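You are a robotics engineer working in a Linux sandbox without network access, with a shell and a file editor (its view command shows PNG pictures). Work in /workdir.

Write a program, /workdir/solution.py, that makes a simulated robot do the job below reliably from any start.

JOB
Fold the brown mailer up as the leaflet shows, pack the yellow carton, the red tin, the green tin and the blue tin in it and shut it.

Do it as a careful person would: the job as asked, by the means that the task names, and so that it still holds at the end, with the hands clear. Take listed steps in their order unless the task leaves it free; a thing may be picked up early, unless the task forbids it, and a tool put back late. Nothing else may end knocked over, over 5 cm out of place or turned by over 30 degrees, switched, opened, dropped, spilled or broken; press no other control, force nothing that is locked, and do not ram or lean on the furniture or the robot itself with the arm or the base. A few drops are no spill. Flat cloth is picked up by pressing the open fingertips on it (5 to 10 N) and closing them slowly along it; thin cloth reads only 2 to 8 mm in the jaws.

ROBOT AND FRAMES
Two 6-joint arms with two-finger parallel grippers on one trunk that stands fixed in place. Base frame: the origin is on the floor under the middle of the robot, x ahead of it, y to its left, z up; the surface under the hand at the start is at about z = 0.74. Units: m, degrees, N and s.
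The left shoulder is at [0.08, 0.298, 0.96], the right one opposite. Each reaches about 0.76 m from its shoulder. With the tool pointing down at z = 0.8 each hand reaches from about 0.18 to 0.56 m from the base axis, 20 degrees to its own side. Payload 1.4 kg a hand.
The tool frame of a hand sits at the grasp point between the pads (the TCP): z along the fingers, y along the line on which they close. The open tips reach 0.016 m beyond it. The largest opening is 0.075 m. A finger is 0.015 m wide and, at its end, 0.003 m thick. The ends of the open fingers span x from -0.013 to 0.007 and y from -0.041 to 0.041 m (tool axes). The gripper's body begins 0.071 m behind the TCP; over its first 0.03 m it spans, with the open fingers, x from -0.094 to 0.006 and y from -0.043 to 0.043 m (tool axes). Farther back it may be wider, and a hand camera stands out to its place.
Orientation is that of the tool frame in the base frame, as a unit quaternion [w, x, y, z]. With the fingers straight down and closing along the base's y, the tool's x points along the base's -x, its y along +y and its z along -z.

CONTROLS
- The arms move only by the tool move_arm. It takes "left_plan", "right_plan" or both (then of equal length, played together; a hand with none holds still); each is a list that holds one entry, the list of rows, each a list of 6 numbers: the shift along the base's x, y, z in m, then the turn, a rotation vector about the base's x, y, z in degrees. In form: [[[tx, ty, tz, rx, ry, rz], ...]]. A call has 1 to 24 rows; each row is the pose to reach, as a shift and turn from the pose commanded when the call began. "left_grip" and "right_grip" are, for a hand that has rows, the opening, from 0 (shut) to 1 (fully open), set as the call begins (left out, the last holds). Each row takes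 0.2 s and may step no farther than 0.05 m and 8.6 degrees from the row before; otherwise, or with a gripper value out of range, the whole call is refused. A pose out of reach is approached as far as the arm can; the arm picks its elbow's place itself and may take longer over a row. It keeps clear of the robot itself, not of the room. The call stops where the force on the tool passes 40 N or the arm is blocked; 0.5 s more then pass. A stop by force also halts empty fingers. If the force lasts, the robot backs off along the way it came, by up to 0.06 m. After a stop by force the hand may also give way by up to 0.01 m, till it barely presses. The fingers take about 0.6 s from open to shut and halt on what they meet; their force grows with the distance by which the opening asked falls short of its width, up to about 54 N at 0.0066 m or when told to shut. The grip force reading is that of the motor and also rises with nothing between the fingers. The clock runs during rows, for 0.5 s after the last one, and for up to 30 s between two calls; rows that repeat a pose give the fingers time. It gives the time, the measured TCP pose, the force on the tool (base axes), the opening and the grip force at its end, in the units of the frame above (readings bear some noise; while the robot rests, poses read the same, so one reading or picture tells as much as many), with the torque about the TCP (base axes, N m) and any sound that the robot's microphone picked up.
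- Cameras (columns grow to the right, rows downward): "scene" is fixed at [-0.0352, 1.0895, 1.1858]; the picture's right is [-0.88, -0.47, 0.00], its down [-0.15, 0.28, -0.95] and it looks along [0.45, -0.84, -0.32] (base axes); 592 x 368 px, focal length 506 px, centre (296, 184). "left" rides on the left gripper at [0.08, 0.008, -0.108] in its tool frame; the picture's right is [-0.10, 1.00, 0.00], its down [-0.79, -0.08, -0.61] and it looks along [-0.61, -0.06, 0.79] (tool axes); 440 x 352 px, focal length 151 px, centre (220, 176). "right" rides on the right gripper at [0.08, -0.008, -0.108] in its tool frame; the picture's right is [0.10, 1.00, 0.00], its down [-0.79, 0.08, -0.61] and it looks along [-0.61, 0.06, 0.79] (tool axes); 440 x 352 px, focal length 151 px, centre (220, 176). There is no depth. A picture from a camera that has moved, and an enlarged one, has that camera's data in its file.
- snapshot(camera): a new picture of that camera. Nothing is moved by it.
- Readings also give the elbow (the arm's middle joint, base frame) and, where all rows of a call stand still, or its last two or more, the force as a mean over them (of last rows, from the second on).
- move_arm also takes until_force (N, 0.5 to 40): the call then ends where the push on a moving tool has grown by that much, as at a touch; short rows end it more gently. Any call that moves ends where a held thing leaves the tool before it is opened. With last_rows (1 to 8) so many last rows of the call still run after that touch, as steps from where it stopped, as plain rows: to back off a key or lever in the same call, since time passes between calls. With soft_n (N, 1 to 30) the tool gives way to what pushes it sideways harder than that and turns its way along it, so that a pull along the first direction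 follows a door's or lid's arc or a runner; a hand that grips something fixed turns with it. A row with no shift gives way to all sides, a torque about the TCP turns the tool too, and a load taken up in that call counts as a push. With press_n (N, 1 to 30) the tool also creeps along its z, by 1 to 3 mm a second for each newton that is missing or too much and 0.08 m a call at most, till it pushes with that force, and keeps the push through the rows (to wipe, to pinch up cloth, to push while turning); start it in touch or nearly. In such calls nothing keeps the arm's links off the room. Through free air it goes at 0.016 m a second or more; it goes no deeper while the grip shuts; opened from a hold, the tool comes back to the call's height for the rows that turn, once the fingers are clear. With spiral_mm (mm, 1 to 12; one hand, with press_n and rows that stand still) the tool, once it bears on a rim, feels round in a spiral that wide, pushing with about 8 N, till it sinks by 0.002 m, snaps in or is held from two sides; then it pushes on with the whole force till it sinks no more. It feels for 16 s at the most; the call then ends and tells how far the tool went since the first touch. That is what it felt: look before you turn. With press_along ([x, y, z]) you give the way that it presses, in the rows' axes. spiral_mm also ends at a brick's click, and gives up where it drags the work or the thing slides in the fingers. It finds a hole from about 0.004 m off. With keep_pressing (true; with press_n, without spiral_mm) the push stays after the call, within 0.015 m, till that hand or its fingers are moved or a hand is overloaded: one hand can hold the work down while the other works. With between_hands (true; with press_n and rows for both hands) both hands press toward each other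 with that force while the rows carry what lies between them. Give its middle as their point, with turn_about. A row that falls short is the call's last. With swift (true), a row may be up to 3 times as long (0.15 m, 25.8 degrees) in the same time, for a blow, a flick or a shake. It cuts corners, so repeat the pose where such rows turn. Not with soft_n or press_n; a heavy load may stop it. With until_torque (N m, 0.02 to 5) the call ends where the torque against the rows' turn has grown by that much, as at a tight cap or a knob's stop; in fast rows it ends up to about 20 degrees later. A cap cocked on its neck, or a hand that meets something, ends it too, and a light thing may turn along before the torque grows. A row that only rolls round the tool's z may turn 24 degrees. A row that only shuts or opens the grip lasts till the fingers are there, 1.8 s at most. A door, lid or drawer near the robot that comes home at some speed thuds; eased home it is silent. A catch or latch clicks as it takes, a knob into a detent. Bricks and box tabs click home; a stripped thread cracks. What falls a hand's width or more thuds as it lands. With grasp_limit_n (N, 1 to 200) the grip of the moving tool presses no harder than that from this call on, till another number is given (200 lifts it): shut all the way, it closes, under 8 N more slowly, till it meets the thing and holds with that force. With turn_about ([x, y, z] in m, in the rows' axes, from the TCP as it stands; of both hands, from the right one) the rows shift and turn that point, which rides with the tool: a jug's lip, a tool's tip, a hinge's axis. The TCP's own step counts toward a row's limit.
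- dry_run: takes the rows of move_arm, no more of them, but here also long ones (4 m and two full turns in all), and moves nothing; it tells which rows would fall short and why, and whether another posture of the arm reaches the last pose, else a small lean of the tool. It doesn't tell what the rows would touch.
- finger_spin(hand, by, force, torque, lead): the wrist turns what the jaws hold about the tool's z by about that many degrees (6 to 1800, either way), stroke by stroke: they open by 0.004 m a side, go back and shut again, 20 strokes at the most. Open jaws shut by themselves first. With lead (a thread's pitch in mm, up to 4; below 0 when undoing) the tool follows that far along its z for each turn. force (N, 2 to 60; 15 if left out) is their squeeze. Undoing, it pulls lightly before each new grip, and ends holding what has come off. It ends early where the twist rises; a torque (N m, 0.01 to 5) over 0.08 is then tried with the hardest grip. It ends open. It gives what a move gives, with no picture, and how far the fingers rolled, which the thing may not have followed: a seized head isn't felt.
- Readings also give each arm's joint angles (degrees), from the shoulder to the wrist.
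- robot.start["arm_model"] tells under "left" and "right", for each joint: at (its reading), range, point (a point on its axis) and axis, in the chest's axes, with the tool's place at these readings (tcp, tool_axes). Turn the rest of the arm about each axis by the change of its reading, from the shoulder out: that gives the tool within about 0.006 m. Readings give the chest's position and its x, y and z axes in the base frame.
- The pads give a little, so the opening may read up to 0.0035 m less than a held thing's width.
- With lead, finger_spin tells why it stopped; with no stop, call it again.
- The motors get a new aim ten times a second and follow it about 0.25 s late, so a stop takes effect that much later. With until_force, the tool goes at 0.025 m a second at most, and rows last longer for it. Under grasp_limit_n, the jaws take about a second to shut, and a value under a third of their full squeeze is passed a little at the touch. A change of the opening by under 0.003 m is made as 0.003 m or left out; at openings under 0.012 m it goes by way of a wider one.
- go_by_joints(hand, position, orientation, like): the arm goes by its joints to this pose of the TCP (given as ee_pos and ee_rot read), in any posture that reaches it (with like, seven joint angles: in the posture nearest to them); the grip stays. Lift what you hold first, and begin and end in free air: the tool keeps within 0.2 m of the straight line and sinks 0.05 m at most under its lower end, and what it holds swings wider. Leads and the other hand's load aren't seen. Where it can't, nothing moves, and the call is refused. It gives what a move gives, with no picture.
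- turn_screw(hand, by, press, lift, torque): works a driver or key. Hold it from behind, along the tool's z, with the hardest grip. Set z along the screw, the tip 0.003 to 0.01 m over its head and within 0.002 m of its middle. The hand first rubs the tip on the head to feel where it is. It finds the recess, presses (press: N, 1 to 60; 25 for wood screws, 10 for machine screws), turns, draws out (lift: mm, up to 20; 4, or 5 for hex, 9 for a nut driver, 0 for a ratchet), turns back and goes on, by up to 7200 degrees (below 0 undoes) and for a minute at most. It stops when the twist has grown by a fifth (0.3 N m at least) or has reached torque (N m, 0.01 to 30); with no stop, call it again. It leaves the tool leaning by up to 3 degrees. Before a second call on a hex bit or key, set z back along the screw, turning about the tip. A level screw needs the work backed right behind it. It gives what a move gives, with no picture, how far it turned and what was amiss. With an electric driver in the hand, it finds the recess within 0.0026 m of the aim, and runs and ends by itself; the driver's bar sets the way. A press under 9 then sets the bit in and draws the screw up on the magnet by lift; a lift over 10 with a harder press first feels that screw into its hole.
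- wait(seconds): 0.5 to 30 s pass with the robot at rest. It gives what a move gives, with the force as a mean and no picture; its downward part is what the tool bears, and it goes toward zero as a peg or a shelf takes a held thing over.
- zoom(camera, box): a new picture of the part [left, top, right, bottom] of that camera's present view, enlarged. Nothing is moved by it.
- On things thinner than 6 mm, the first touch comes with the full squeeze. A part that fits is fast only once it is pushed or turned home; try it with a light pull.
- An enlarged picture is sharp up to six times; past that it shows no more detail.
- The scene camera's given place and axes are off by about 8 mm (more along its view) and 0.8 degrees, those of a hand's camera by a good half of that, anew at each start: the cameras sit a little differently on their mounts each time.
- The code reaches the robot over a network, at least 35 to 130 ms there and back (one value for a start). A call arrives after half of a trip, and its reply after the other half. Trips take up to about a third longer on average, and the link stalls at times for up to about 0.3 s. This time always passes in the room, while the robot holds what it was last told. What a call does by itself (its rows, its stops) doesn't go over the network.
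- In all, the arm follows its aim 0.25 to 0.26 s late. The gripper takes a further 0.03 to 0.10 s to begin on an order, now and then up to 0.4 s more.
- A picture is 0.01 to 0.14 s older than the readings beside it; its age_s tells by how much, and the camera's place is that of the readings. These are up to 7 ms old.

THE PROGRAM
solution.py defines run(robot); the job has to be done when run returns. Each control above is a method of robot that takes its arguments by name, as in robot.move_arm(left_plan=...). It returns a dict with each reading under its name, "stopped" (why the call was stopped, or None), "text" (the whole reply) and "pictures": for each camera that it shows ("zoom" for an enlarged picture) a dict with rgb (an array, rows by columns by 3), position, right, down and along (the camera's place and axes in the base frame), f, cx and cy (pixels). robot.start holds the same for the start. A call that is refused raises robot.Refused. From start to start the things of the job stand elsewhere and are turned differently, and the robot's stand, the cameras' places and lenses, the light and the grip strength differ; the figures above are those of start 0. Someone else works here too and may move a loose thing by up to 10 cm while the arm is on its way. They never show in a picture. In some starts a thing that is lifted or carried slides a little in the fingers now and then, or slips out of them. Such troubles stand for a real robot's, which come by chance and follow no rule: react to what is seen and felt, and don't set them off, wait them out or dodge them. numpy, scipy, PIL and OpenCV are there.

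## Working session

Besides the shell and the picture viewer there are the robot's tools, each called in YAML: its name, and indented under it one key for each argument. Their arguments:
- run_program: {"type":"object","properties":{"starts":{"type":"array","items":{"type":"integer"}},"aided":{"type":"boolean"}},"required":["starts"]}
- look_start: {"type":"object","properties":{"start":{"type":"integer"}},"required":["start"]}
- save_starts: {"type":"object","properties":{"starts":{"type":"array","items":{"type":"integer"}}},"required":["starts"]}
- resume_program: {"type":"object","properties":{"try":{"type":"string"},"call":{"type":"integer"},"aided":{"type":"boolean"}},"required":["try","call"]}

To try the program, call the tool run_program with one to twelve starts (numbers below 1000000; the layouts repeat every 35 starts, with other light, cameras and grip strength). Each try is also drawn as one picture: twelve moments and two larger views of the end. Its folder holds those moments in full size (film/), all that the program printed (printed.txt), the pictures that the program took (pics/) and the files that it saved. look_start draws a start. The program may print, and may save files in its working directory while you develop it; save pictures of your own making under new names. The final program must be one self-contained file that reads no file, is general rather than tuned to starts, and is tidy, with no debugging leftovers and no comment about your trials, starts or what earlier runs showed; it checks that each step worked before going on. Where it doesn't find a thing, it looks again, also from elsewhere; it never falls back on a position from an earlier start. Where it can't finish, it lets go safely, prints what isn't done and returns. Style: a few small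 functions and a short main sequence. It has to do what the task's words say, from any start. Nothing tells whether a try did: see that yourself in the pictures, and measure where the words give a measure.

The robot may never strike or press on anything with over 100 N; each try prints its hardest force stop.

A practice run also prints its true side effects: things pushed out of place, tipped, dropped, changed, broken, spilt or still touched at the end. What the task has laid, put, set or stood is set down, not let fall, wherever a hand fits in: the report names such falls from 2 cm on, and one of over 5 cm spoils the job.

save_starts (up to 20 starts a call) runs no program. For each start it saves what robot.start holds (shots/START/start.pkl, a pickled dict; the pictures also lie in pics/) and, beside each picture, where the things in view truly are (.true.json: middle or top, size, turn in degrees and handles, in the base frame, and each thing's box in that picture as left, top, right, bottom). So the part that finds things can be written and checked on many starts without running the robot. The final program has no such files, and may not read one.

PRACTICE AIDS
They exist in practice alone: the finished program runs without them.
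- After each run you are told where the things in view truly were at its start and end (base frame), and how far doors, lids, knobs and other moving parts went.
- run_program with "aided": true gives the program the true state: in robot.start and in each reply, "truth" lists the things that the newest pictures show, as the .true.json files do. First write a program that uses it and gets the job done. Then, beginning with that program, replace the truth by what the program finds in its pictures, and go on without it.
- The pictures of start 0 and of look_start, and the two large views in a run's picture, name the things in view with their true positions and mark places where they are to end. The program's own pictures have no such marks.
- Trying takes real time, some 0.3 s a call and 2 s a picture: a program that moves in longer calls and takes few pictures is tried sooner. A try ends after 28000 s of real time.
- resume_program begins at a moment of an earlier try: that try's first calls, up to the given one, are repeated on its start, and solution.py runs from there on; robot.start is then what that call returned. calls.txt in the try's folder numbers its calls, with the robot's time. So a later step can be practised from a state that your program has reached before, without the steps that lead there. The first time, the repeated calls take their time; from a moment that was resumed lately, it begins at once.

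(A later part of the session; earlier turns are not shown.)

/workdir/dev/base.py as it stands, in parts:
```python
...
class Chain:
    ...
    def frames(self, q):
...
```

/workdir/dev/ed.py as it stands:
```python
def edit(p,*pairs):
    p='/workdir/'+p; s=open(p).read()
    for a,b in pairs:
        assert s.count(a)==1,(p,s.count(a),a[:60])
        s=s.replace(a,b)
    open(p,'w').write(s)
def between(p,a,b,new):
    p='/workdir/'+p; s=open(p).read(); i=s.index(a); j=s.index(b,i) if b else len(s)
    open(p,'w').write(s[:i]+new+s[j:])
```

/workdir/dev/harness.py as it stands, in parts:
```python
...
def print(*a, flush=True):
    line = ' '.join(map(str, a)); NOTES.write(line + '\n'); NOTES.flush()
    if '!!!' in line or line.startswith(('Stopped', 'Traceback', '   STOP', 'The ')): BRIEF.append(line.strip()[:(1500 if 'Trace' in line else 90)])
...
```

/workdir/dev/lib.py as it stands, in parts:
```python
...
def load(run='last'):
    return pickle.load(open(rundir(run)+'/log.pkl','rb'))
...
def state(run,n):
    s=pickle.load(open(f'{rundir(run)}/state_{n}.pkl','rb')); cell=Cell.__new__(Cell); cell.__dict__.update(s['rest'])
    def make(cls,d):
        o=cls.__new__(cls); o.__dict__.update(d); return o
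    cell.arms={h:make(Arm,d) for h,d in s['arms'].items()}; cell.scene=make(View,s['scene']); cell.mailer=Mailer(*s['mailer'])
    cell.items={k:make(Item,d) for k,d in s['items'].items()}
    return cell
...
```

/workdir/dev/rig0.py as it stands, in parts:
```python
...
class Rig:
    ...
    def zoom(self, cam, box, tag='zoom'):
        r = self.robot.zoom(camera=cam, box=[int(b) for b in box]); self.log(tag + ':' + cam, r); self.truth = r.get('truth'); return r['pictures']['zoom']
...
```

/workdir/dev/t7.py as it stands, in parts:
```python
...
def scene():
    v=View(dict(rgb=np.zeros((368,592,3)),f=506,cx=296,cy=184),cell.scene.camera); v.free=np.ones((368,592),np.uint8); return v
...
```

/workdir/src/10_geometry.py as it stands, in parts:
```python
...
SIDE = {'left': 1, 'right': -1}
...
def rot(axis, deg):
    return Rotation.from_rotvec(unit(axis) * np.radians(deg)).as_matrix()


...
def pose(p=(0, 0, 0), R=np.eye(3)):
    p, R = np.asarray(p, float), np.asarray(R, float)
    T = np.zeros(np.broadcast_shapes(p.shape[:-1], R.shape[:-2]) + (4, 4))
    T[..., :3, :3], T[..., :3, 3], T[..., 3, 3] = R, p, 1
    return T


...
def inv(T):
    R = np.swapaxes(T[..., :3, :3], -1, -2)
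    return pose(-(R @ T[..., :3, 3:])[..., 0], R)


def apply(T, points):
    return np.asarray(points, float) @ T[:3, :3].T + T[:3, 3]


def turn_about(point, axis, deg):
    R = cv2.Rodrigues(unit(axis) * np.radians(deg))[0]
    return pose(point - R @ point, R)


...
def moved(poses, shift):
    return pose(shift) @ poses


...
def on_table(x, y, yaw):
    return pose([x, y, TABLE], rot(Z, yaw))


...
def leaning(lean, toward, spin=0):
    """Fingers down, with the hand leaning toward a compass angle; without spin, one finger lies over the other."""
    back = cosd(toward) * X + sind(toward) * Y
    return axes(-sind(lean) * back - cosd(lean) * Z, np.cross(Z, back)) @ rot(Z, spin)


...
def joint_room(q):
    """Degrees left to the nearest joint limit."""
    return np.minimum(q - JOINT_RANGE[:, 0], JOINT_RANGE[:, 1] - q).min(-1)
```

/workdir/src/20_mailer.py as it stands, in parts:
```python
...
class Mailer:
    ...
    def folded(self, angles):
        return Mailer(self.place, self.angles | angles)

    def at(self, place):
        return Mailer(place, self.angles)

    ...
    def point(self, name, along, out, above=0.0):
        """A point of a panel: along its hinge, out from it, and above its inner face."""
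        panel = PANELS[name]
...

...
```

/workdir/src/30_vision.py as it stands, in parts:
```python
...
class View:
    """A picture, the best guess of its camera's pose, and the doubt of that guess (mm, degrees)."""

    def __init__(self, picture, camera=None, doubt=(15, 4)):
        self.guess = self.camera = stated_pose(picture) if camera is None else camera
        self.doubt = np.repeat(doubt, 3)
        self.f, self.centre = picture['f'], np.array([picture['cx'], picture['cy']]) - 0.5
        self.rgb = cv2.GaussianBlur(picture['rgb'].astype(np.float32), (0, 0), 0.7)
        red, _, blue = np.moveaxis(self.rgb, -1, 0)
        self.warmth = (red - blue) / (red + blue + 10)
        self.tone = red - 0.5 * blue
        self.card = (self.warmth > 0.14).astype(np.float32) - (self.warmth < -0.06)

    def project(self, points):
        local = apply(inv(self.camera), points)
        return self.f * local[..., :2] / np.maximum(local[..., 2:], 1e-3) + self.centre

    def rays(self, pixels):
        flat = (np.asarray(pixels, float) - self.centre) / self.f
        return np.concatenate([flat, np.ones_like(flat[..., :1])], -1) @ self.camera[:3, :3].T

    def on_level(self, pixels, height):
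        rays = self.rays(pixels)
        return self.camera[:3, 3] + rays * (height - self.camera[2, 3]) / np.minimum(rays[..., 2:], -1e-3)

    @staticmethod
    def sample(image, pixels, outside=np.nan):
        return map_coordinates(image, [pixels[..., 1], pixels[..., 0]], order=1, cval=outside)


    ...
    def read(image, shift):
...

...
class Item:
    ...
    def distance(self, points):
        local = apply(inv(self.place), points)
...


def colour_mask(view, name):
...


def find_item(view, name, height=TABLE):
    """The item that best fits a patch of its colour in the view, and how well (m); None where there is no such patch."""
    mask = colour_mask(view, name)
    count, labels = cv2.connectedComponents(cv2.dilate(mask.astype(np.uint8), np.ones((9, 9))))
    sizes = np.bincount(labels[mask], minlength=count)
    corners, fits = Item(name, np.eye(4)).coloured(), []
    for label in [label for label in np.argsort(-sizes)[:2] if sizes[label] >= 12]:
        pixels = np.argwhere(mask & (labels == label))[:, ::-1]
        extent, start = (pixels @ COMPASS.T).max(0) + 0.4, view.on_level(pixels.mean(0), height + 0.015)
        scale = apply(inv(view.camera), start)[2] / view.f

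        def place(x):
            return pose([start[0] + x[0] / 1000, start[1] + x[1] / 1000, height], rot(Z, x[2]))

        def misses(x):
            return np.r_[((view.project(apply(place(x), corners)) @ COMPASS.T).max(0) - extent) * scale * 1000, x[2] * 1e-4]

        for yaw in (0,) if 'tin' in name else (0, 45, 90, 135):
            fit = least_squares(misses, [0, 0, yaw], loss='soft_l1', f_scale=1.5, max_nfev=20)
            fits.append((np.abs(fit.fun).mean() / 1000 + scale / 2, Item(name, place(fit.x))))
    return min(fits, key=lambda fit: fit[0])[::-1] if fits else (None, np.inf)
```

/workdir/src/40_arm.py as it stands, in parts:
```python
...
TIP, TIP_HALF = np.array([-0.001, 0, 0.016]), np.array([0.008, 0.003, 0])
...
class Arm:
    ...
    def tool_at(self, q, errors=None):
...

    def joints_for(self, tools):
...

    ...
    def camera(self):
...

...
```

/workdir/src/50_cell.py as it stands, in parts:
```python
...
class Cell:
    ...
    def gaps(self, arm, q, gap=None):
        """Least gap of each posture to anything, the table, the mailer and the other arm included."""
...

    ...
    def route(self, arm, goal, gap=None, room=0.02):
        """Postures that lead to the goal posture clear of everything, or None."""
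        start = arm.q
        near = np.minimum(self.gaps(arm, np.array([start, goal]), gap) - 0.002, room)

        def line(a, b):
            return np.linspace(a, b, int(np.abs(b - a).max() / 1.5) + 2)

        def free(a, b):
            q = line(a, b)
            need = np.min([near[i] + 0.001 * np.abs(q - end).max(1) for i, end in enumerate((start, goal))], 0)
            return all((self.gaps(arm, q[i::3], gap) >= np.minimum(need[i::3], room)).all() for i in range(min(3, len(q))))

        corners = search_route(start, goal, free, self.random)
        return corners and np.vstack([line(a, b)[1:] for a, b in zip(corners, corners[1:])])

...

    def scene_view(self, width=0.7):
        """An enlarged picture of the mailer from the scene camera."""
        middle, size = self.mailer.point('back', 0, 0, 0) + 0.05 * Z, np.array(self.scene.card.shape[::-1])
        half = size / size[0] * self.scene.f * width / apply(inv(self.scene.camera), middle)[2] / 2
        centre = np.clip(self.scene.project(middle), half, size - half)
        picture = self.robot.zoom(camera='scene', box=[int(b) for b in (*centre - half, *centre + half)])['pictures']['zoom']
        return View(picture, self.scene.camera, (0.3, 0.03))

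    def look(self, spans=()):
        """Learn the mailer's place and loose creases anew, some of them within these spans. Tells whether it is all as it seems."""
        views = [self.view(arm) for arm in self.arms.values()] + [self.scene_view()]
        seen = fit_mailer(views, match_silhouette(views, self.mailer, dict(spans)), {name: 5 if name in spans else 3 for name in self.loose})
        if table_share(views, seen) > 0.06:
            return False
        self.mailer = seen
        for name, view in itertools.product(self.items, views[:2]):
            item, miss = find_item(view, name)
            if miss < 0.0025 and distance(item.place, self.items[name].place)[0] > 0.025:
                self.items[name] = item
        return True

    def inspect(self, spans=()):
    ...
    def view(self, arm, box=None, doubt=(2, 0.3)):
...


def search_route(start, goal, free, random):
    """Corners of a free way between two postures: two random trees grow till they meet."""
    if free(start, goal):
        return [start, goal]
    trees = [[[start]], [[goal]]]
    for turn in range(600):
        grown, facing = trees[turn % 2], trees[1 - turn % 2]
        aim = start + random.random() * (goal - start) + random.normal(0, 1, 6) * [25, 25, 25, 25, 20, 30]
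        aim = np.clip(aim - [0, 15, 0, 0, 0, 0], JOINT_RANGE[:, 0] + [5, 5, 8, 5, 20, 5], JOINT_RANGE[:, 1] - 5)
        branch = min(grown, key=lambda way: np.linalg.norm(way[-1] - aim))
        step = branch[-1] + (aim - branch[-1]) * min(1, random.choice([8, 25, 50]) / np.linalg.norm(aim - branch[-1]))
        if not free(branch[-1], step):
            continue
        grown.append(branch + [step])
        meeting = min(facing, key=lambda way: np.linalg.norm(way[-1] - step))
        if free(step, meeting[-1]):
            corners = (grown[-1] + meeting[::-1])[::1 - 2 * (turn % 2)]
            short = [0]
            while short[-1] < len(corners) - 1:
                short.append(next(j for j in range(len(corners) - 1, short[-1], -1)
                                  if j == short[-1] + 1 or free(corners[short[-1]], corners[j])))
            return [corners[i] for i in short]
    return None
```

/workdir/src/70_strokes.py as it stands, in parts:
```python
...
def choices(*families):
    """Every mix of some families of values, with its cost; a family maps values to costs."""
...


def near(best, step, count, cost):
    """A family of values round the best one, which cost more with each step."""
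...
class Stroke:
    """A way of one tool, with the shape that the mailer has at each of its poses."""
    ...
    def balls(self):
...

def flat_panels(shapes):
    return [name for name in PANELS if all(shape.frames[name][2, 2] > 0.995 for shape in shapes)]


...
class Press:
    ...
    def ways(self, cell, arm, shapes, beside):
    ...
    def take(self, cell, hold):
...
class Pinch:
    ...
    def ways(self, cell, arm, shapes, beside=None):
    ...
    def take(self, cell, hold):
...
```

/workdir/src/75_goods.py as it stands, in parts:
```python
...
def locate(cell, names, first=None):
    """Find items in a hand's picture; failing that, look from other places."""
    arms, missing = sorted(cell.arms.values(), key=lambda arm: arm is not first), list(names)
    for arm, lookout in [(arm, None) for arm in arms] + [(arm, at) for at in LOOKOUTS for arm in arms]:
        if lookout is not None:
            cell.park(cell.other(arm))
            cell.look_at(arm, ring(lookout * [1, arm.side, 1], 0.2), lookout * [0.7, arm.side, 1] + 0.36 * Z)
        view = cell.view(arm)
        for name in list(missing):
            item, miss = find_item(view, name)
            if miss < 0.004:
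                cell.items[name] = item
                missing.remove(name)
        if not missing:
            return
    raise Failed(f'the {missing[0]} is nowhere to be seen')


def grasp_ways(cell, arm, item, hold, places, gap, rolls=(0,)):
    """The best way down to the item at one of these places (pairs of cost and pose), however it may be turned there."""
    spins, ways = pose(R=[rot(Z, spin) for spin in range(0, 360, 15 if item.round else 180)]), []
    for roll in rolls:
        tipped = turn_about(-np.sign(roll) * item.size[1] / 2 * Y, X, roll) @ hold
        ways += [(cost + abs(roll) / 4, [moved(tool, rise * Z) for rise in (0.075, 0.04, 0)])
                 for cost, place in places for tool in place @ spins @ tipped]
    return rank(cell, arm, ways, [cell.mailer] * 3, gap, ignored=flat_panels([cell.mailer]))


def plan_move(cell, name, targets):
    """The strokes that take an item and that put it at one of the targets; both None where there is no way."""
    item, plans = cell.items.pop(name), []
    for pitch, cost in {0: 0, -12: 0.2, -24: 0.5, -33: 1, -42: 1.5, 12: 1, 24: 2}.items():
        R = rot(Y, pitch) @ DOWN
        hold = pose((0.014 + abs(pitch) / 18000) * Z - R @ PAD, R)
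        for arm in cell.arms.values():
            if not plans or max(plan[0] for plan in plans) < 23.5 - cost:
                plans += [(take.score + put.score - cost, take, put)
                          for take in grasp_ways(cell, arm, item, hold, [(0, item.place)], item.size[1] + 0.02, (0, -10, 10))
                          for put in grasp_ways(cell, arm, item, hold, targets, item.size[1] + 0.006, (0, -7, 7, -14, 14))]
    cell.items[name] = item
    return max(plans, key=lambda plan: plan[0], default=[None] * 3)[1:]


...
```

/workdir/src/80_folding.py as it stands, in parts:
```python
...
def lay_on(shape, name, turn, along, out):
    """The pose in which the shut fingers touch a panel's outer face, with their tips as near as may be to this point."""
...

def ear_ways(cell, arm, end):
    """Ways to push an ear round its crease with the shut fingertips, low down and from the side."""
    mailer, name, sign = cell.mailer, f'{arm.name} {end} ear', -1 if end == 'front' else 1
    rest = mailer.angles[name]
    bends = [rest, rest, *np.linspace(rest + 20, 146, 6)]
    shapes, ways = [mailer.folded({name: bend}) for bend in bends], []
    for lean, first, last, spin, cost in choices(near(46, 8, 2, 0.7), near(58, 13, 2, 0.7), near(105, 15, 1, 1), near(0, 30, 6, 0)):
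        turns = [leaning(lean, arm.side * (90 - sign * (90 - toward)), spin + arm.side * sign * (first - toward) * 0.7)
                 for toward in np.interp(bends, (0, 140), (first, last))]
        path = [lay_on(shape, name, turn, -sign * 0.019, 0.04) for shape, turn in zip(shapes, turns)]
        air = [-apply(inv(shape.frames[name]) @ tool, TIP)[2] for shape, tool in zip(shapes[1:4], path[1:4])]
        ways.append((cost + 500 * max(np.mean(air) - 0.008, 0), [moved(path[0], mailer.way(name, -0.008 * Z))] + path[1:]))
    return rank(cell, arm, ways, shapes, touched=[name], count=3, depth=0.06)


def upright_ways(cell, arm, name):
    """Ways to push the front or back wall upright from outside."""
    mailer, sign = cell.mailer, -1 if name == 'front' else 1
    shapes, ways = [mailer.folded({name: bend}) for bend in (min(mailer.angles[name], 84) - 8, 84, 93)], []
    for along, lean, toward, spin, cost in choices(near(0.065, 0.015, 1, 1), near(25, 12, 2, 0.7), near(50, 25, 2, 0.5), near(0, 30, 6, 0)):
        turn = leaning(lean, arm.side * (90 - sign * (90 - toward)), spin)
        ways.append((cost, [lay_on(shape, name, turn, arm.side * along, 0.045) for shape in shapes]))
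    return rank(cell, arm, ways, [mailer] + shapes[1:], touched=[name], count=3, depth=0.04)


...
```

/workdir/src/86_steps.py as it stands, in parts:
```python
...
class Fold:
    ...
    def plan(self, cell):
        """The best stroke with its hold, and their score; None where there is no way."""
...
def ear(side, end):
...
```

```bash
cd /workdir; f(){ awk -v a=$2 -v b=$3 '$1>=a && $1<=b' runs/074_start$1/trace.txt | grep -E "pry_up" | grep -v -E "approach|let_go" | sed 's/lead\[[^]]*\]//' | cut -c1-105; echo; }; f 8 215 236; f 8 258 283; f 8 283 311; f 8 311 338; f 8 338 364; f 7 208 234; f 7 254 281
```

```text
223 r n4 tip[ 203.1 -116.6    4.6] miss[-3.5  1.   0.5] F[-6.  -1.4  9.3] gap 74.8  press_down<pry_up<do
224 r n2 tip[ 202.8 -117.2    3.8] miss[-4.2  0.8 -1.3] F[-0.8  0.4 13. ] gap 74.8  press_down<pry_up<do
225 r n2 tip[ 201.3 -117.7    1.6] miss[-5.6  1.3 -2.1] F[-5.2 -1.4 22.5] gap 74.6  press_down<pry_up<do
226 r n2 tip[ 196.8 -121.    -1.9] miss[-10.9   1.7  -5.4] F[ 0.2  0.  27.4] gap 74.6  press_down<pry_up<
227 r n3 tip[ 196.2 -123.    -4.2] miss[-1.8 -1.  -2.3] F[ 0.6 -0.6 26. ] gap 74.6  pry_up<do<work
228 r n6 tip[ 203.  -117.8    3.1] miss[0. 0. 0.] F[-1.2  0.3 16.3] gap 71.6  pry_up<do<work

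266 r n4 tip[ 204.4 -116.7    4.7] miss[-2.6  0.1  0.7] F[-6.1  0.1  7.8] gap 74.8  press_down<pry_up<do
267 r n2 tip[ 203.6 -116.3    4.2] miss[-3.   0.8 -0.9] F[-4.7 -1.   9.6] gap 75.0  press_down<pry_up<do
268 r n2 tip[ 202.2 -117.3    1.9] miss[-4.7  0.9 -2.2] F[ 1.1  1.1 19.1] gap 74.8  press_down<pry_up<do
269 r n2 tip[ 198.  -119.5   -1. ] miss[-9.2  2.  -5. ] F[-2.5 -1.2 25.1] gap 74.8  press_down<pry_up<do
270 r n3 tip[ 197.1 -121.8   -3.4] miss[-2.2 -1.  -2.5] F[-2. -1. 25.] gap 74.8  pry_up<do<work
271 r n6 tip[ 196.  -121.9   -3.5] miss[-3.2 -0.4 -2.6] F[-1.3 -1.2 25.4] gap 68.7  pry_up<do<work
272 r n3 tip[ 196.5 -121.1    0.9] miss[ 0.4 -0.1 -1.2] F[-1.  -1.2 25.5] gap 68.2  pry_up<do<work
273 r n3 tip[ 198.8 -118.8    8.9] miss[ 2.7 -0.6  1.2] F[ 2.1  0.2 25.8] gap 65.8  pry_up<do<work
274 r n3 tip[ 201.6 -118.    16.8] miss[ 3.9 -3.2  3.8] F[-0.2  0.5 21.2] gap 55.9  pry_up<do<work
275 r n3 tip[ 201.9 -114.9   20.3] miss[ 4.1 -3.4  2.5] F[ 4.1  1.  17.2] gap 51.3  pry_up<do<work
276 r n4 tip[ 201.  -124.2   11.8] miss[ 1.  -5.7  3.9] F[ 1.9  1.3 20.5] gap 51.3  pry_up<do<work
277 r n4 tip[ 203.1 -131.5   20.4] miss[-3.1 -6.4  6.3] F[-0.9  0.7  5.7] gap 74.6  pry_up<do<work

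293 r n4 tip[ 216.5 -116.7    5.2] miss[-2.6  0.   1.2] F[-4.  -0.3  6.5] gap 75.0  press_down<pry_up<do
294 r n2 tip[ 215.7 -116.4    4.4] miss[-3.1  0.8 -0.7] F[-2.6 -0.2  9.1] gap 74.8  press_down<pry_up<do
295 r n2 tip[ 213.9 -116.7    2.3] miss[-4.6  1.6 -2. ] F[-5.  -0.7 17.4] gap 74.8  press_down<pry_up<do
296 r n2 tip[ 209.9 -119.7   -0.9] miss[-9.2  1.8 -5. ] F[ 0.9 -2.  24.7] gap 74.8  press_down<pry_up<do
297 r n3 tip[ 209.6 -122.3   -2.8] miss[-2.1 -1.6 -2.1] F[ 2.8  0.9 25.8] gap 74.8  pry_up<do<work
298 r n6 tip[ 208.4 -122.7   -3.4] miss[-3.1 -1.1 -2.6] F[-2.3 -0.2 26.2] gap 65.3  pry_up<do<work
299 r n3 tip[ 208.4 -123.1    1.8] miss[-0.8 -0.7 -1.1] F[-0.6  0.2 26.2] gap 60.0  pry_up<do<work
300 r n3 tip[ 211.6 -123.8   10.6] miss[ 0.1 -4.3  1.6] F[-0.5 -0.4 26. ] gap 52.4  pry_up<do<work
301 r n3 tip[ 213.4 -117.8   16.6] miss[ 3.2 -3.   2.1] F[ 2.1 -0.2 20.9] gap 51.9  pry_up<do<work
302 r n3 tip[ 215.7 -112.1   22.3] miss[ 6.1 -3.   2.7] F[ 7.8  1.9 18.3] gap 50.0  pry_up<do<work
303 r n5 tip[ 213.5 -123.1   13.6] miss[ 1.8 -4.7  4.5] F[ 1.5  1.5 20.3] gap 50.2  pry_up<do<work
304 r n4 tip[ 215.2 -128.7   22.2] miss[-2.3 -4.9  6.2] F[3.3 1.2 6.3] gap 74.6  pry_up<do<work

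320 r n4 tip[-94.9 -50.1   1.1] miss[ 0.1 -0.2  0.2] F[1.2 1.1 3.7] gap 75.0  press_down<pry_up<do
321 r n2 tip[-94.1 -50.4   0.9] miss[ 0.5 -0.9 -1. ] F[-4.  -3.1  4.8] gap 75.0  press_down<pry_up<do
322 r n2 tip[-94.5 -51.   -0.6] miss[-0.2 -1.1 -1.5] F[-1.3 -0.2 15.5] gap 74.8  press_down<pry_up<do
323 r n2 tip[-94.6 -52.4  -1.6] miss[-1.2 -2.  -2.5] F[-0.1  2.  22.7] gap 74.8  press_down<pry_up<do
324 r n2 tip[-95.6 -53.8  -2.5] miss[-1.7 -0.5 -0.9] F[ 2.3  3.1 27. ] gap 74.8  pry_up<do<work
325 r n6 tip[-94.6 -53.9  -2.8] miss[-1.  -1.2 -1.2] F[ 0.2  2.2 27.3] gap 70.6  pry_up<do<work
326 r n4 tip[-93.6 -54.2   5. ] miss[-0.2 -0.4 -0. ] F[ 2.1  6.5 26.6] gap 69.9  pry_up<do<work
327 r n4 tip[-92.7 -54.2  12.9] miss[-1.2  0.4  0.3] F[ 2.3  2.7 22.5] gap 63.8  pry_up<do<work
328 r n4 tip[-88.5 -52.9  20.8] miss[-0.2  1.3  1.5] F[-6.1 -1.1  5.2] gap 60.5  pry_up<do<work
329 r n4 tip[-82.6 -52.8  26.1] miss[0.1 1.1 1. ] F[-5.9  0.5  4.2] gap 60.4  pry_up<do<work
330 r n6 tip[-94.8 -52.9  16.5] miss[-1.9  2.5  3.7] F[ 5.7  1.4 -0.1] gap 60.5  pry_up<do<work
331 r n4 tip[-101.4  -51.1   29.5] miss[-3.6  5.1 10.7] F[ 3.2  1.5 -2.1] gap 74.6  pry_up<do<work

347 r n4 tip[-95.2 -50.    1.3] miss[-0.1 -0.   0.4] F[0.5 0.7 4.2] gap 74.6  press_down<pry_up<do
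348 r n2 tip[-95.1 -50.1   0.7] miss[-0.1 -0.1 -1.2] F[1.4 2.9 6.6] gap 74.6  press_down<pry_up<do
349 r n2 tip[-95.3 -50.7  -0.4] miss[-0.7 -0.4 -1.1] F[ 2.8  3.1 16.3] gap 74.5  press_down<pry_up<do
350 r n2 tip[-94.8 -52.7  -1.6] miss[-1.6 -2.2 -2.2] F[ 0.2  2.3 23. ] gap 74.5  press_down<pry_up<do
351 r n2 tip[-95.3 -54.   -2.4] miss[-1.2 -0.7 -0.8] F[ 2.4  4.5 26.8] gap 74.5  pry_up<do<work
352 r n6 tip[-95.2 -54.1  -2.4] miss[-1.3 -0.9 -0.8] F[ 1.6  4.5 26.2] gap 71.4  pry_up<do<work
353 r n4 tip[-93.7 -54.    5.3] miss[ 0.4 -0.5 -0.3] F[ 0.5  2.9 27.2] gap 70.6  pry_up<do<work
354 r n4 tip[-92.4 -53.4  13.6] miss[0.  0.6 0.4] F[ 2.1  2.5 20.6] gap 64.4  pry_up<do<work
355 r n4 tip[-88.5 -52.6  20.1] miss[ 0.5  1.3 -0.1] F[-1.   1.2 15.7] gap 60.9  pry_up<do<work
356 r n4 tip[-82.4 -52.2  25.2] miss[ 1.   1.2 -0.7] F[ 4.8  2.8 12.8] gap 60.4  pry_up<do<work
357 r n6 tip[-94.8 -52.3  15. ] miss[-0.9  2.6  1.6] F[ 5.4  2.3 15.5] gap 60.4  pry_up<do<work
358 r n4 tip[-99.2 -52.3  20.5] miss[-3.2  2.5  3.3] F[3.8 2.4 0.8] gap 75.0  pry_up<do<work

217 r n4 tip[-95.5 -49.3   2.1] miss[0.1 0.9 1.2] F[-0.5  0.8  7. ] gap 74.9  press_down<pry_up<do
218 r n2 tip[-95.  -49.7   1.8] miss[ 0.2  0.3 -0.1] F[-0.8  3.4 12.9] gap 74.9  press_down<pry_up<do
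219 r n2 tip[-95.  -50.    1.2] miss[ 0.   0.1 -0.6] F[-2.   0.4 19. ] gap 74.9  press_down<pry_up<do
220 r n2 tip[-95.6 -51.6   0.4] miss[-1.4 -0.7 -1.4] F[-0.2  3.9 26.5] gap 74.9  press_down<pry_up<do
221 r n2 tip[-96.2 -51.5   0.6] miss[-0.4  0.5  0.2] F[ 0.2  0.6 29.1] gap 74.9  pry_up<do<work
222 r n6 tip[-95.4 -52.3   0.3] miss[-0.4 -0.6 -0.1] F[ 1.5  2.1 27.4] gap 67.9  pry_up<do<work
223 r n4 tip[-93.7 -51.1   7.7] miss[ 1.5  0.3 -0.2] F[ 0.4  3.1 27.6] gap 67.3  pry_up<do<work
224 r n4 tip[-89.6 -49.3  12.4] miss[ 3.9  0.2 -2.7] F[ 3.3  1.4 17.9] gap 49.1  pry_up<do<work
225 r n4 tip[-86.  -49.4  17.1] miss[ 3.6  0.3 -4.4] F[-4.8  1.2 11.9] gap 49.1  pry_up<do<work
226 r n4 tip[-81.6 -49.6  21.6] miss[ 3.   0.7 -5.5] F[-6.1  1.5 10.2] gap 49.0  pry_up<do<work
227 r n6 tip[-90.6 -49.2  12.7] miss[ 3.2  0.7 -2.4] F[ 5.1  0.2 11.6] gap 49.1  pry_up<do<work
228 r n4 tip[-99.7 -49.5  20.1] miss[-6.2  5.6  5.1] F[3.9 1.6 4.9] gap 74.7  pry_up<do<work

264 r n4 tip[-95.5  48.4   3. ] miss[-1.3 -0.8  1. ] F[0.3 0.1 2.3] gap 74.9  press_down<pry_up<do
265 r n2 tip[-94.9  47.8   2.5] miss[-1.4 -1.7 -0.5] F[3.4 2.7 5. ] gap 74.9  press_down<pry_up<do
266 r n2 tip[-94.8  47.3   1.4] miss[-1.7 -2.1 -1.1] F[ 0.2  0.2 15.9] gap 74.7  press_down<pry_up<do
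267 r n2 tip[-94.9  46.3   0.2] miss[-2.4 -2.7 -2.2] F[ 0.4  1.4 24.3] gap 74.7  press_down<pry_up<do
268 r n2 tip[-96.3  43.   -2.1] miss[-3.2 -1.3 -2.3] F[ 0.5  0.3 28.8] gap 74.7  pry_up<do<work
269 r n6 tip[-95.6  43.1  -2.1] miss[-2.7 -1.7 -2.3] F[-0.5  0.2 28.6] gap 67.9  pry_up<do<work
270 r n4 tip[-96.1  43.    4.2] miss[-0.8  0.7 -1.3] F[ 0.9  3.  29.2] gap 64.3  pry_up<do<work
271 r n4 tip[-93.9  44.4  13.1] miss[0.1 1.7 0.3] F[ 1.7  1.1 30.1] gap 60.7  pry_up<do<work
272 r n4 tip[-90.5  47.3  20.8] miss[1.6 3.9 1.4] F[ 1.8 -2.  23.4] gap 60.7  pry_up<do<work
273 r n4 tip[-85.   47.9  25.8] miss[2.2 4.1 0.7] F[-0.2 -0.6 19.4] gap 60.5  pry_up<do<work
274 r n6 tip[-95.6  46.1  15.1] miss[0.1 3.8 2.1] F[ 3.9 -1.4 24. ] gap 60.5  pry_up<do<work
275 r n4 tip[-101.2   48.7   21.1] miss[-2.   5.3  3.8] F[-1.8 -1.1  8.8] gap 74.7  pry_up<do<work
```

```bash
cd /workdir; cat > /tmp/q.py <<'E'
exec(open('/workdir/dev/lib.py').read())
L={e['n']:e for e in load('074_start8')}
for n in list(range(323,332))+list(range(350,358))+[226,227,228]:
    e=L[n]; r=e['r']
    print(n,np.round(r['right_joint angles'],1),np.round(r['right_wrist_force'],1),np.round(r['right_wrist_torque'],2),r['right_finger_gap'],r['right_gripper_force'],np.round(np.array(e['kw']['right_plan'][0][-1])*[1e3,1e3,1e3,1,1,1],1))
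E
python3 /tmp/q.py; grep -n "REACH" runs/074_start8/notes.txt | head
```

```text
323 [ 48.9  36.5   0.  110.7  27.7  91.4  -4.1] [-0.1  2.  22.7] [-0.25  0.17  0.02] 0.0748 0.1 [-2.3 -1.6 -4.3 -0.1  0.4 -0. ]
324 [ 49.   36.1   0.  111.6  26.8  91.2  -4.1] [ 2.3  3.1 27. ] [-0.38  0.26 -0.03] 0.0748 0.1 [-5.6  1.5 -2.3  1.3  1.4  0.3]
325 [ 48.8  36.2   0.  111.5  27.   91.3  -4.2] [ 0.2  2.2 27.3] [-0.57 -0.21 -0.03] 0.0706 16.0 [-0.  0. -0.  0.  0.  0.]
326 [ 42.4  35.9   0.  110.5  29.3  79.1 -10.6] [ 2.1  6.5 26.6] [-1.08 -0.65  0.01] 0.0699 15.7 [ 8.2 -8.3  6.4  6.9  8.   1.4]
327 [ 35.8  39.2   0.  106.3  35.3  66.  -17.7] [ 2.3  2.7 22.5] [-0.77 -0.24 -0.11] 0.0638 8.7 [13.5 -8.2  2.4  6.5  7.   1.6]
328 [ 30.3  45.1   0.   99.1  44.9  55.2 -26.5] [-6.1 -1.1  5.2] [-0.07 -0.01 -0.03] 0.0605 0.1 [10.8 -7.2 -0.3  7.2  7.8  1.8]
329 [ 25.5  53.6   0.   90.   57.3  45.7 -37.8] [-5.9  0.5  4.2] [-0.07  0.06 -0.05] 0.0604 0.1 [ 7.4 -7.8 -5.1  7.6  8.3  2.4]
330 [ 35.7  38.7   0.  106.3  35.5  64.9 -17.7] [ 5.7  1.4 -0.1] [-0.05  0.05  0.06] 0.0605 0.0 [-19.2  16.6   8.8 -14.4 -15.6  -4.4]
331 [ 35.5  37.    0.  106.4  36.8  62.5 -16.3] [ 3.2  1.5 -2.1] [ 0.03 -0.04  0.01] 0.0746 0.1 [-4.5  6.1 14.9  2.4  1.7 -1.7]
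350 [ 48.5  35.8   0.  111.9  26.8  91.4  -4.5] [ 0.2  2.3 23. ] [-0.32  0.2   0.02] 0.0745 0.1 [-2.4 -1.6 -4.2 -0.1  0.4 -0. ]
351 [ 48.4  35.5   0.  112.7  26.1  91.1  -4.5] [ 2.4  4.5 26.8] [-0.65 -0.02 -0.04] 0.0745 0.0 [-6.7  0.1 -1.   1.3  1.6  0.1]
352 [ 48.4  35.3   0.  113.   25.8  91.2  -4.5] [ 1.6  4.5 26.2] [-0.67 -0.14 -0.02] 0.0714 15.9 [ 0.  0.  0.  0. -0.  0.]
353 [ 41.9  35.2   0.  111.7  28.4  78.9 -10.8] [ 0.5  2.9 27.2] [-0.97 -0.6   0.11] 0.0706 15.1 [ 7.5 -8.4  7.1  7.2  7.9  1.2]
354 [ 35.2  38.5   0.  107.2  34.6  65.8 -18.2] [ 2.1  2.5 20.6] [-0.74 -0.29  0.  ] 0.0644 8.1 [13.6 -8.2  2.4  6.5  7.   1.5]
355 [ 29.4  44.6   0.  100.4  43.6  54.5 -26.9] [-1.   1.2 15.7] [-0.49 -0.26 -0.04] 0.0609 15.2 [11.  -7.2 -0.4  7.2  7.8  1.8]
356 [ 24.6  53.2   0.   91.2  56.2  45.2 -37.9] [ 4.8  2.8 12.8] [-0.45 -0.08  0.02] 0.0604 15.8 [ 7.6 -7.8 -5.2  7.6  8.2  2.4]
357 [ 34.9  38.2   0.  107.6  34.3  64.4 -18.6] [ 5.4  2.3 15.5] [-0.48 -0.02  0.03] 0.0604 15.7 [-19.4  16.6   8.8 -14.4 -15.5  -4.4]
226 [  1.4  35.9   0.  112.7   9.  103.5  36.9] [ 0.2  0.  27.4] [0.22 0.1  0.07] 0.0746 0.0 [-16.8   1.2  -8.4   0.4   3.6   0.3]
227 [  1.4  35.9   0.  113.5   8.  103.9  36.9] [ 0.6 -0.6 26. ] [ 0.    0.2  -0.07] 0.0746 0.2 [-13.1  -2.4  -3.3  -0.4   2.5   0.1]
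228 [  1.3  35.1   0.  113.1   7.4 104.1  37.1] [-1.2  0.3 16.3] [ 0.06  0.27 -0.04] 0.0716 0.0 [ 0.  0.  0.  0. -0. -0.]
150:   REACH 1359 left hand out of reach, approached as far as the arm can: row 5 (row 5: joint 4 at its end (1 is at the shoulder); short by 0.009 m and 0.0 degrees) let_go<withdraw<let_be
```

```bash
cd /workdir; cat > /tmp/q.py <<'E'
exec(open('/workdir/dev/lib.py').read())
cell=state('074_start7',633); cell.items={}
rank0=rank
for x,y,a in [(390,-110,1),(375,-190,5),(390,-70,8),(375,-150,-7)]:
    cell.mailer=cell.mailer.at(on_table(x/1000,y/1000,a)); print('--',x,y,a)
    rank=partial(why_not,top=3); ear_ways(cell,cell.arms['left'],'back')
    rank=rank0; f=ear('left','back'); st=f.ways(cell,cell.arms['left']); print([round(s.score,1) for s in st], f.plan(cell))
    for s in st[:1]:
        rank=partial(why_not,top=3); f.hold.ways(cell,cell.arms['right'],s.shapes,s.balls()); rank=rank0
E
python3 /tmp/q.py 2>&1 | cut -c1-260 | sed 's/np.float64//g'
```

```text
-- 390 -110 1
975 ways 171 in reach; best reach 46.94891806167287
763 cost 2.0999999999999996 reach 36 [-0.07 -0.81 -0.59] [ 0.05  0.59 -0.81] [(('left wing', 7), (-12.0)), (('left inner', 6), (-11.9)), (('left inner', 7), (-9.9)), (('left wing', 3), (-8.9))]
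581 cost 2.4 reach 44 [-0.06 -0.72 -0.69] [ 0.06  0.69 -0.72] [(('left wing', 1), (-12.9)), (('left wing', 6), (-12.9)), (('left wing', 4), (-12.2)), (('left wing', 3), (-12.2))]
360 cost 4.084698642490369 reach 47 [-0.05 -0.61 -0.79] [ 0.07  0.79 -0.62] [(('lid', 7), (-13.5)), (('left wing', 1), (-13.1)), (('left wing', 0), (-11.7)), (('left wing', 4), (-11.4))]
[] None
-- 375 -190 5
975 ways 201 in reach; best reach 49.451261215045335
149 cost 3.204191757441015 reach 5 [-0.12 -0.49 -0.87] [-0.97  0.24  0.  ] [(('left wing', 5), (-1.9)), (('left wing', 6), (-1.3)), (('left wing', 7), (-0.8)), (('fixed', 2), (1.8))]
774 cost 3.740309045311651 reach 40 [-0.01 -0.81 -0.59] [-0.86  0.31 -0.4 ] [(('fixed', 0), (-3.5)), (('left wing', 7), (2.0)), (('fixed', 1), (3.9)), (('left wing', 6), (8.9))]
956 cost 3.188062426409582 reach 33 [-0.02 -0.88 -0.47] [-0.86  0.25 -0.44] [(('fixed', 0), (-5.5)), (('left wing', 7), (-5.1)), (('fixed', 1), (1.9)), (('back', 7), (3.5))]
[] None
-- 390 -70 8
975 ways 240 in reach; best reach 53.84257367786907
569 cost 6.879216312673998 reach 23 [ 0.03 -0.72 -0.69] [ 0.48  0.62 -0.62] [(('left wing', 0), (-11.4)), (('left wing', 2), (-11.1)), (('fixed', 0), (-11.0)), (('left wing', 1), (-9.3))]
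582 cost 7.88066247890036 reach 23 [ 0.03 -0.72 -0.69] [ 0.48  0.62 -0.62] [(('left wing', 0), (-11.4)), (('left wing', 2), (-11.1)), (('fixed', 0), (-11.0)), (('left wing', 1), (-9.3))]
556 cost 7.854239649456112 reach 23 [ 0.03 -0.72 -0.69] [ 0.48  0.62 -0.62] [(('left wing', 0), (-11.4)), (('left wing', 2), (-11.1)), (('fixed', 0), (-11.0)), (('left wing', 1), (-9.3))]
[] None
-- 375 -150 -7
975 ways 85 in reach; best reach 35.424638826773865
372 cost 2.0999999999999996 reach 12 [-0.14 -0.6  -0.79] [-0.33  0.78 -0.53] [(('left wing', 5), (-13.8)), (('left wing', 3), (-13.2)), (('left wing', 6), (-13.0)), (('fixed', 1), (-11.9))]
373 cost 2.9070526712276927 reach 27 [-0.14 -0.6  -0.79] [ 0.18  0.77 -0.62] [(('fixed', 0), (-14.9)), (('left wing', 4), (-14.2)), (('left wing', 6), (-14.1)), (('left wing', 1), (-13.1))]
360 cost 4.08469864249036 reach 27 [-0.14 -0.6  -0.79] [ 0.18  0.77 -0.62] [(('fixed', 0), (-14.9)), (('lid', 7), (-13.5)), (('left wing', 1), (-13.1)), (('left wing', 0), (-11.7))]
[] None
```

```bash
cd /workdir; cat dev/ed.py; cat > /tmp/e.py <<'E'
exec(open('dev/ed.py').read())
edit('src/30_vision.py',
("""        self.card = (self.warmth > 0.14).astype(np.float32) - (self.warmth < -0.06)
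""","""        tins = cv2.dilate((colour_mask(self, 'blue') | colour_mask(self, 'green')).astype(np.uint8), np.ones((5, 5)))
        self.card = (self.warmth > 0.14).astype(np.float32) - ((self.warmth < -0.06) & (tins == 0))
"""),
("""        scale = apply(inv(view.camera), start)[2] / view.f
""","""        scale, ray = apply(inv(view.camera), start)[2] / view.f, view.camera[:3, 3] - start
"""),
("np.abs(fit.fun).mean() / 1000 + scale / 2,","np.abs(fit.fun).mean() / 1000 + 0.003 * ray @ ray / ray[2],"))
edit('src/50_cell.py',
("""        corners = search_route(start, goal, free, self.random)
""","""        above = [arm.joints_for(moved(arm.tool_at(q), rise * Z)) for rise in (0.035, 0.07) for q in (start, goal)]
        corners = search_route(start, goal, free, above, self.random)
"""),
("""        for name, view in itertools.product(self.items, views[:2]):
            item, miss = find_item(view, name)
            if miss < 0.0025 and distance(item.place, self.items[name].place)[0] > 0.025:
                self.items[name] = item
        return True
""","""        for name, (arm, view) in itertools.product(self.items, zip(self.arms.values(), views)):
            item, miss = find_item(view, name)
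            if miss < 0.007 and distance(item.place, self.items[name].place)[0] > 0.025:
                self.spot(arm, view, name)
        return True

    def spot(self, arm, view, name):
        \"\"\"Learn an item's place from a hand's view, enlarged round it. Tells whether it is there.\"\"\"
        item, miss = find_item(view, name)
        if miss < 0.025:
            item, miss = find_item(self.view(arm, view.box_round(item.place[:3, 3] + 0.01 * Z, 0.18)), name)
        if miss < 0.0035:
            self.items[name] = item
        return miss < 0.0035
"""),
("""    def scene_view(self, width=0.7):
        \"\"\"An enlarged picture of the mailer from the scene camera.\"\"\"
        middle, size = self.mailer.point('back', 0, 0, 0) + 0.05 * Z, np.array(self.scene.card.shape[::-1])
        half = size / size[0] * self.scene.f * width / apply(inv(self.scene.camera), middle)[2] / 2
        centre = np.clip(self.scene.project(middle), half, size - half)
        picture = self.robot.zoom(camera='scene', box=[int(b) for b in (*centre - half, *centre + half)])['pictures']['zoom']
        return View(picture, self.scene.camera, (0.3, 0.03))
""","""    def scene_view(self):
        \"\"\"An enlarged picture of the mailer from the scene camera.\"\"\"
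        box = self.scene.box_round(self.mailer.point('back', 0, 0, 0) + 0.05 * Z, 0.7)
        return View(self.robot.zoom(camera='scene', box=box)['pictures']['zoom'], self.scene.camera, (0.3, 0.03))
"""),
("""def search_route(start, goal, free, random):
    \"\"\"Corners of a free way between two postures: two random trees grow till they meet.\"\"\"""",
"""def search_route(start, goal, free, hints, random):
    \"\"\"Corners of a free way between two postures: two trees grow, to the hints and then at random, till they meet.\"\"\""""),
("""        if not free(branch[-1], step):
""","""        if turn < len(hints) and joint_room(hints[turn]) > 3:
            branch, step = grown[-1], hints[turn]
        if not free(branch[-1], step):
"""))
edit('src/30_vision.py',
("""    @staticmethod
    def sample(""","""    def box_round(self, point, width):
        \"\"\"The part of the picture that shows this width (m) round a point.\"\"\"
        size = np.array(self.card.shape[::-1])
        half = size / 2 * np.clip(self.f * width / max(apply(inv(self.camera), point)[2], 0.01) / size[0], 0.12, 1)
        centre = np.clip(self.project(point), half, size - half)
        return [int(edge) for edge in (*centre - half, *centre + half)]

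    @staticmethod
    def sample("""))
edit('src/75_goods.py',
("""        for name in list(missing):
            item, miss = find_item(view, name)
            if miss < 0.004:
                cell.items[name] = item
                missing.remove(name)
""","""        missing = [name for name in missing if not cell.spot(arm, view, name)]
"""),
("""def grasp_ways(cell, arm, item, hold, places, gap, rolls=(0,)):
    \"\"\"The best way down to the item at one of these places (pairs of cost and pose), however it may be turned there.\"\"\"
    spins, ways = pose(R=[rot(Z, spin) for spin in range(0, 360, 15 if item.round else 180)]), []
    for roll in rolls:
        tipped = turn_about(-np.sign(roll) * item.size[1] / 2 * Y, X, roll) @ hold
        ways += [(cost + abs(roll) / 4, [moved(tool, rise * Z) for rise in (0.075, 0.04, 0)])
                 for cost, place in places for tool in place @ spins @ tipped]
    return rank(cell, arm, ways, [cell.mailer] * 3, gap, ignored=flat_panels([cell.mailer]))
""","""def grasp_ways(cell, arm, item, hold, places, gap, rolls, start=None):
    \"\"\"The best way down to the item at one of these places (pairs of cost and pose), however it may be turned there.\"\"\"
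    spins, ways = pose(R=[rot(Z, spin) for spin in range(0, 360, 15 if item.round else 180)]), []
    for roll, (cost, place) in itertools.product(rolls, places):
        tools = place @ spins @ turn_about(-np.sign(roll) * item.size[1] / 2 * Y, X, roll) @ hold
        swings = np.abs(arm.joints_for(tools) - arm.joints_for(tools if start is None else start)).max(1)
        ways += [(cost + abs(roll) / 4 + max(swing - 60, 0) / 60, [moved(tool, rise * Z) for rise in (0.075, 0.04, 0)])
                 for tool, swing in zip(tools, swings)]
    return rank(cell, arm, ways, [cell.mailer] * 3, gap, ignored=flat_panels([cell.mailer]))
"""),
("(0, -7, 7, -14, 14))]","(0, -7, 7, -14, 14), take.tools[0])]"))
edit('src/70_strokes.py',
("""def flat_panels(""","""def chain(cell, arm, steps, shapes, **rules):
    \"\"\"The best ways that take one of the poses of each step (pairs of cost and pose), with little change from step to step.\"\"\"
    chains, totals, last = [[]], np.zeros(1), None
    for ways, shape in zip(steps, shapes):
        options = rank(cell, arm, [(cost, [tool]) for cost, tool in ways], [shape], count=len(ways), **rules)
        if not options:
            return []
        joints, scores = arm.joints_for(np.array([option.tools[0] for option in options])), [option.score for option in options]
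        change = np.abs(joints[:, None] - (joints[:, None] if last is None else last)).max(-1)
        table = totals + np.array(scores)[:, None] - change / 5 - 1000 * (change > 28)
        chains, totals, last = [chains[i] + [option] for i, option in zip(table.argmax(1), options)], table.max(1), joints
    return [Stroke(arm, np.array([step.tools[0] for step in chains[i]]), shapes, chains[i][0].gaps.repeat(len(shapes)),
                   min(step.score for step in chains[i])) for i in np.argsort(-totals)[:3] if totals[i] > -500]


def flat_panels("""))
between('src/80_folding.py','def ear_ways','def upright_ways','''def ear_ways(cell, arm, end):
    """Ways to push an ear round its crease with the shut fingertips, low down and from the side."""
    mailer, name, sign = cell.mailer, f'{arm.name} {end} ear', -1 if end == 'front' else 1
    rest = mailer.angles[name]
    bends = [rest - 11, rest, *np.linspace(rest + 20, 146, 6)]
    shapes, steps = [mailer.folded({name: bend}) for bend in bends], []
    for shape, bend in zip(shapes, bends):
        best, ways = np.interp(bend, (0, 140), (58, 105)), []
        for lean, toward, spin, cost in choices(near(46, 8, 2, 0.7), near(best, 13, 2, 0.7), near(0, 20, 9, 0)):
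            tool = lay_on(shape, name, leaning(lean, arm.side * (90 - sign * (90 - toward)), spin), -sign * 0.019, 0.04)
            air = -apply(inv(shape.frames[name]) @ tool, TIP)[2]
            ways.append((cost + (500 if bend < 50 else 150) * max(air - 0.008, 0), tool))
        steps.append(ways)
    return chain(cell, arm, steps, shapes[1:2] + shapes[1:], touched=[name], depth=0.06)


''')
E
python3 /tmp/e.py; cat > /tmp/q.py <<'E'
exec(open('/workdir/dev/lib.py').read())
import time
cell=state('074_start7',633); cell.items={}
for x,y,a in [(390,-110,1),(390,-150,1),(390,-190,1),(375,-190,5),(390,-70,8),(375,-150,-7),(375,-150,1),(390,-70,1)]:
    cell.mailer=cell.mailer.at(on_table(x/1000,y/1000,a)); out=[]
    t=time.time()
    for f in [ear(s,e) for s in SIDE for e in ('back','front')]:
        p=f.plan(cell); out.append(None if p is None else (round(p[1].score,1),round(p[2].score,1)))
    print(x,y,a,out,time.time()-t)
E
python3 /tmp/q.py 2>&1 | cut -c1-260 | sed 's/np.float64//g'
```

```text
def edit(p,*pairs):
    p='/workdir/'+p; s=open(p).read()
    for a,b in pairs:
        assert s.count(a)==1,(p,s.count(a),a[:60])
        s=s.replace(a,b)
    open(p,'w').write(s)
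def between(p,a,b,new):
    p='/workdir/'+p; s=open(p).read(); i=s.index(a); j=s.index(b,i) if b else len(s)
    open(p,'w').write(s[:i]+new+s[j:])
390 -110 1 [((-4.1), (3.6)), ((9.9), (3.6)), ((7.8), (6.8)), ((8.2), (5.4))] 11.80895471572876
390 -150 1 [((-4.3), (3.6)), ((9.9), (3.6)), ((5.4), (7.0)), ((10.0), (4.9))] 11.413338661193848
390 -190 1 [((0.5), (3.6)), ((9.9), (3.6)), ((4.1), (5.4)), ((9.3), (5.4))] 11.104877471923828
375 -190 5 [((5.1), (6.6)), ((8.0), (5.7)), ((4.4), (5.4)), ((8.1), (3.9))] 9.171966791152954
390 -70 8 [((2.4), (6.6)), ((8.4), (3.6)), ((6.0), (7.6)), ((10.0), (3.6))] 11.81494402885437
375 -150 -7 [None, ((9.9), (3.6)), ((6.1), (6.6)), ((-2.7), (6.6))] 6.746163368225098
375 -150 1 [((4.2), (3.6)), ((8.7), (5.7)), ((6.1), (6.8)), ((8.3), (4.9))] 10.72954273223877
390 -70 1 [((-4.3), (3.6)), ((9.9), (3.6)), ((8.1), (6.4)), ((8.0), (3.6))] 12.826526641845703
```

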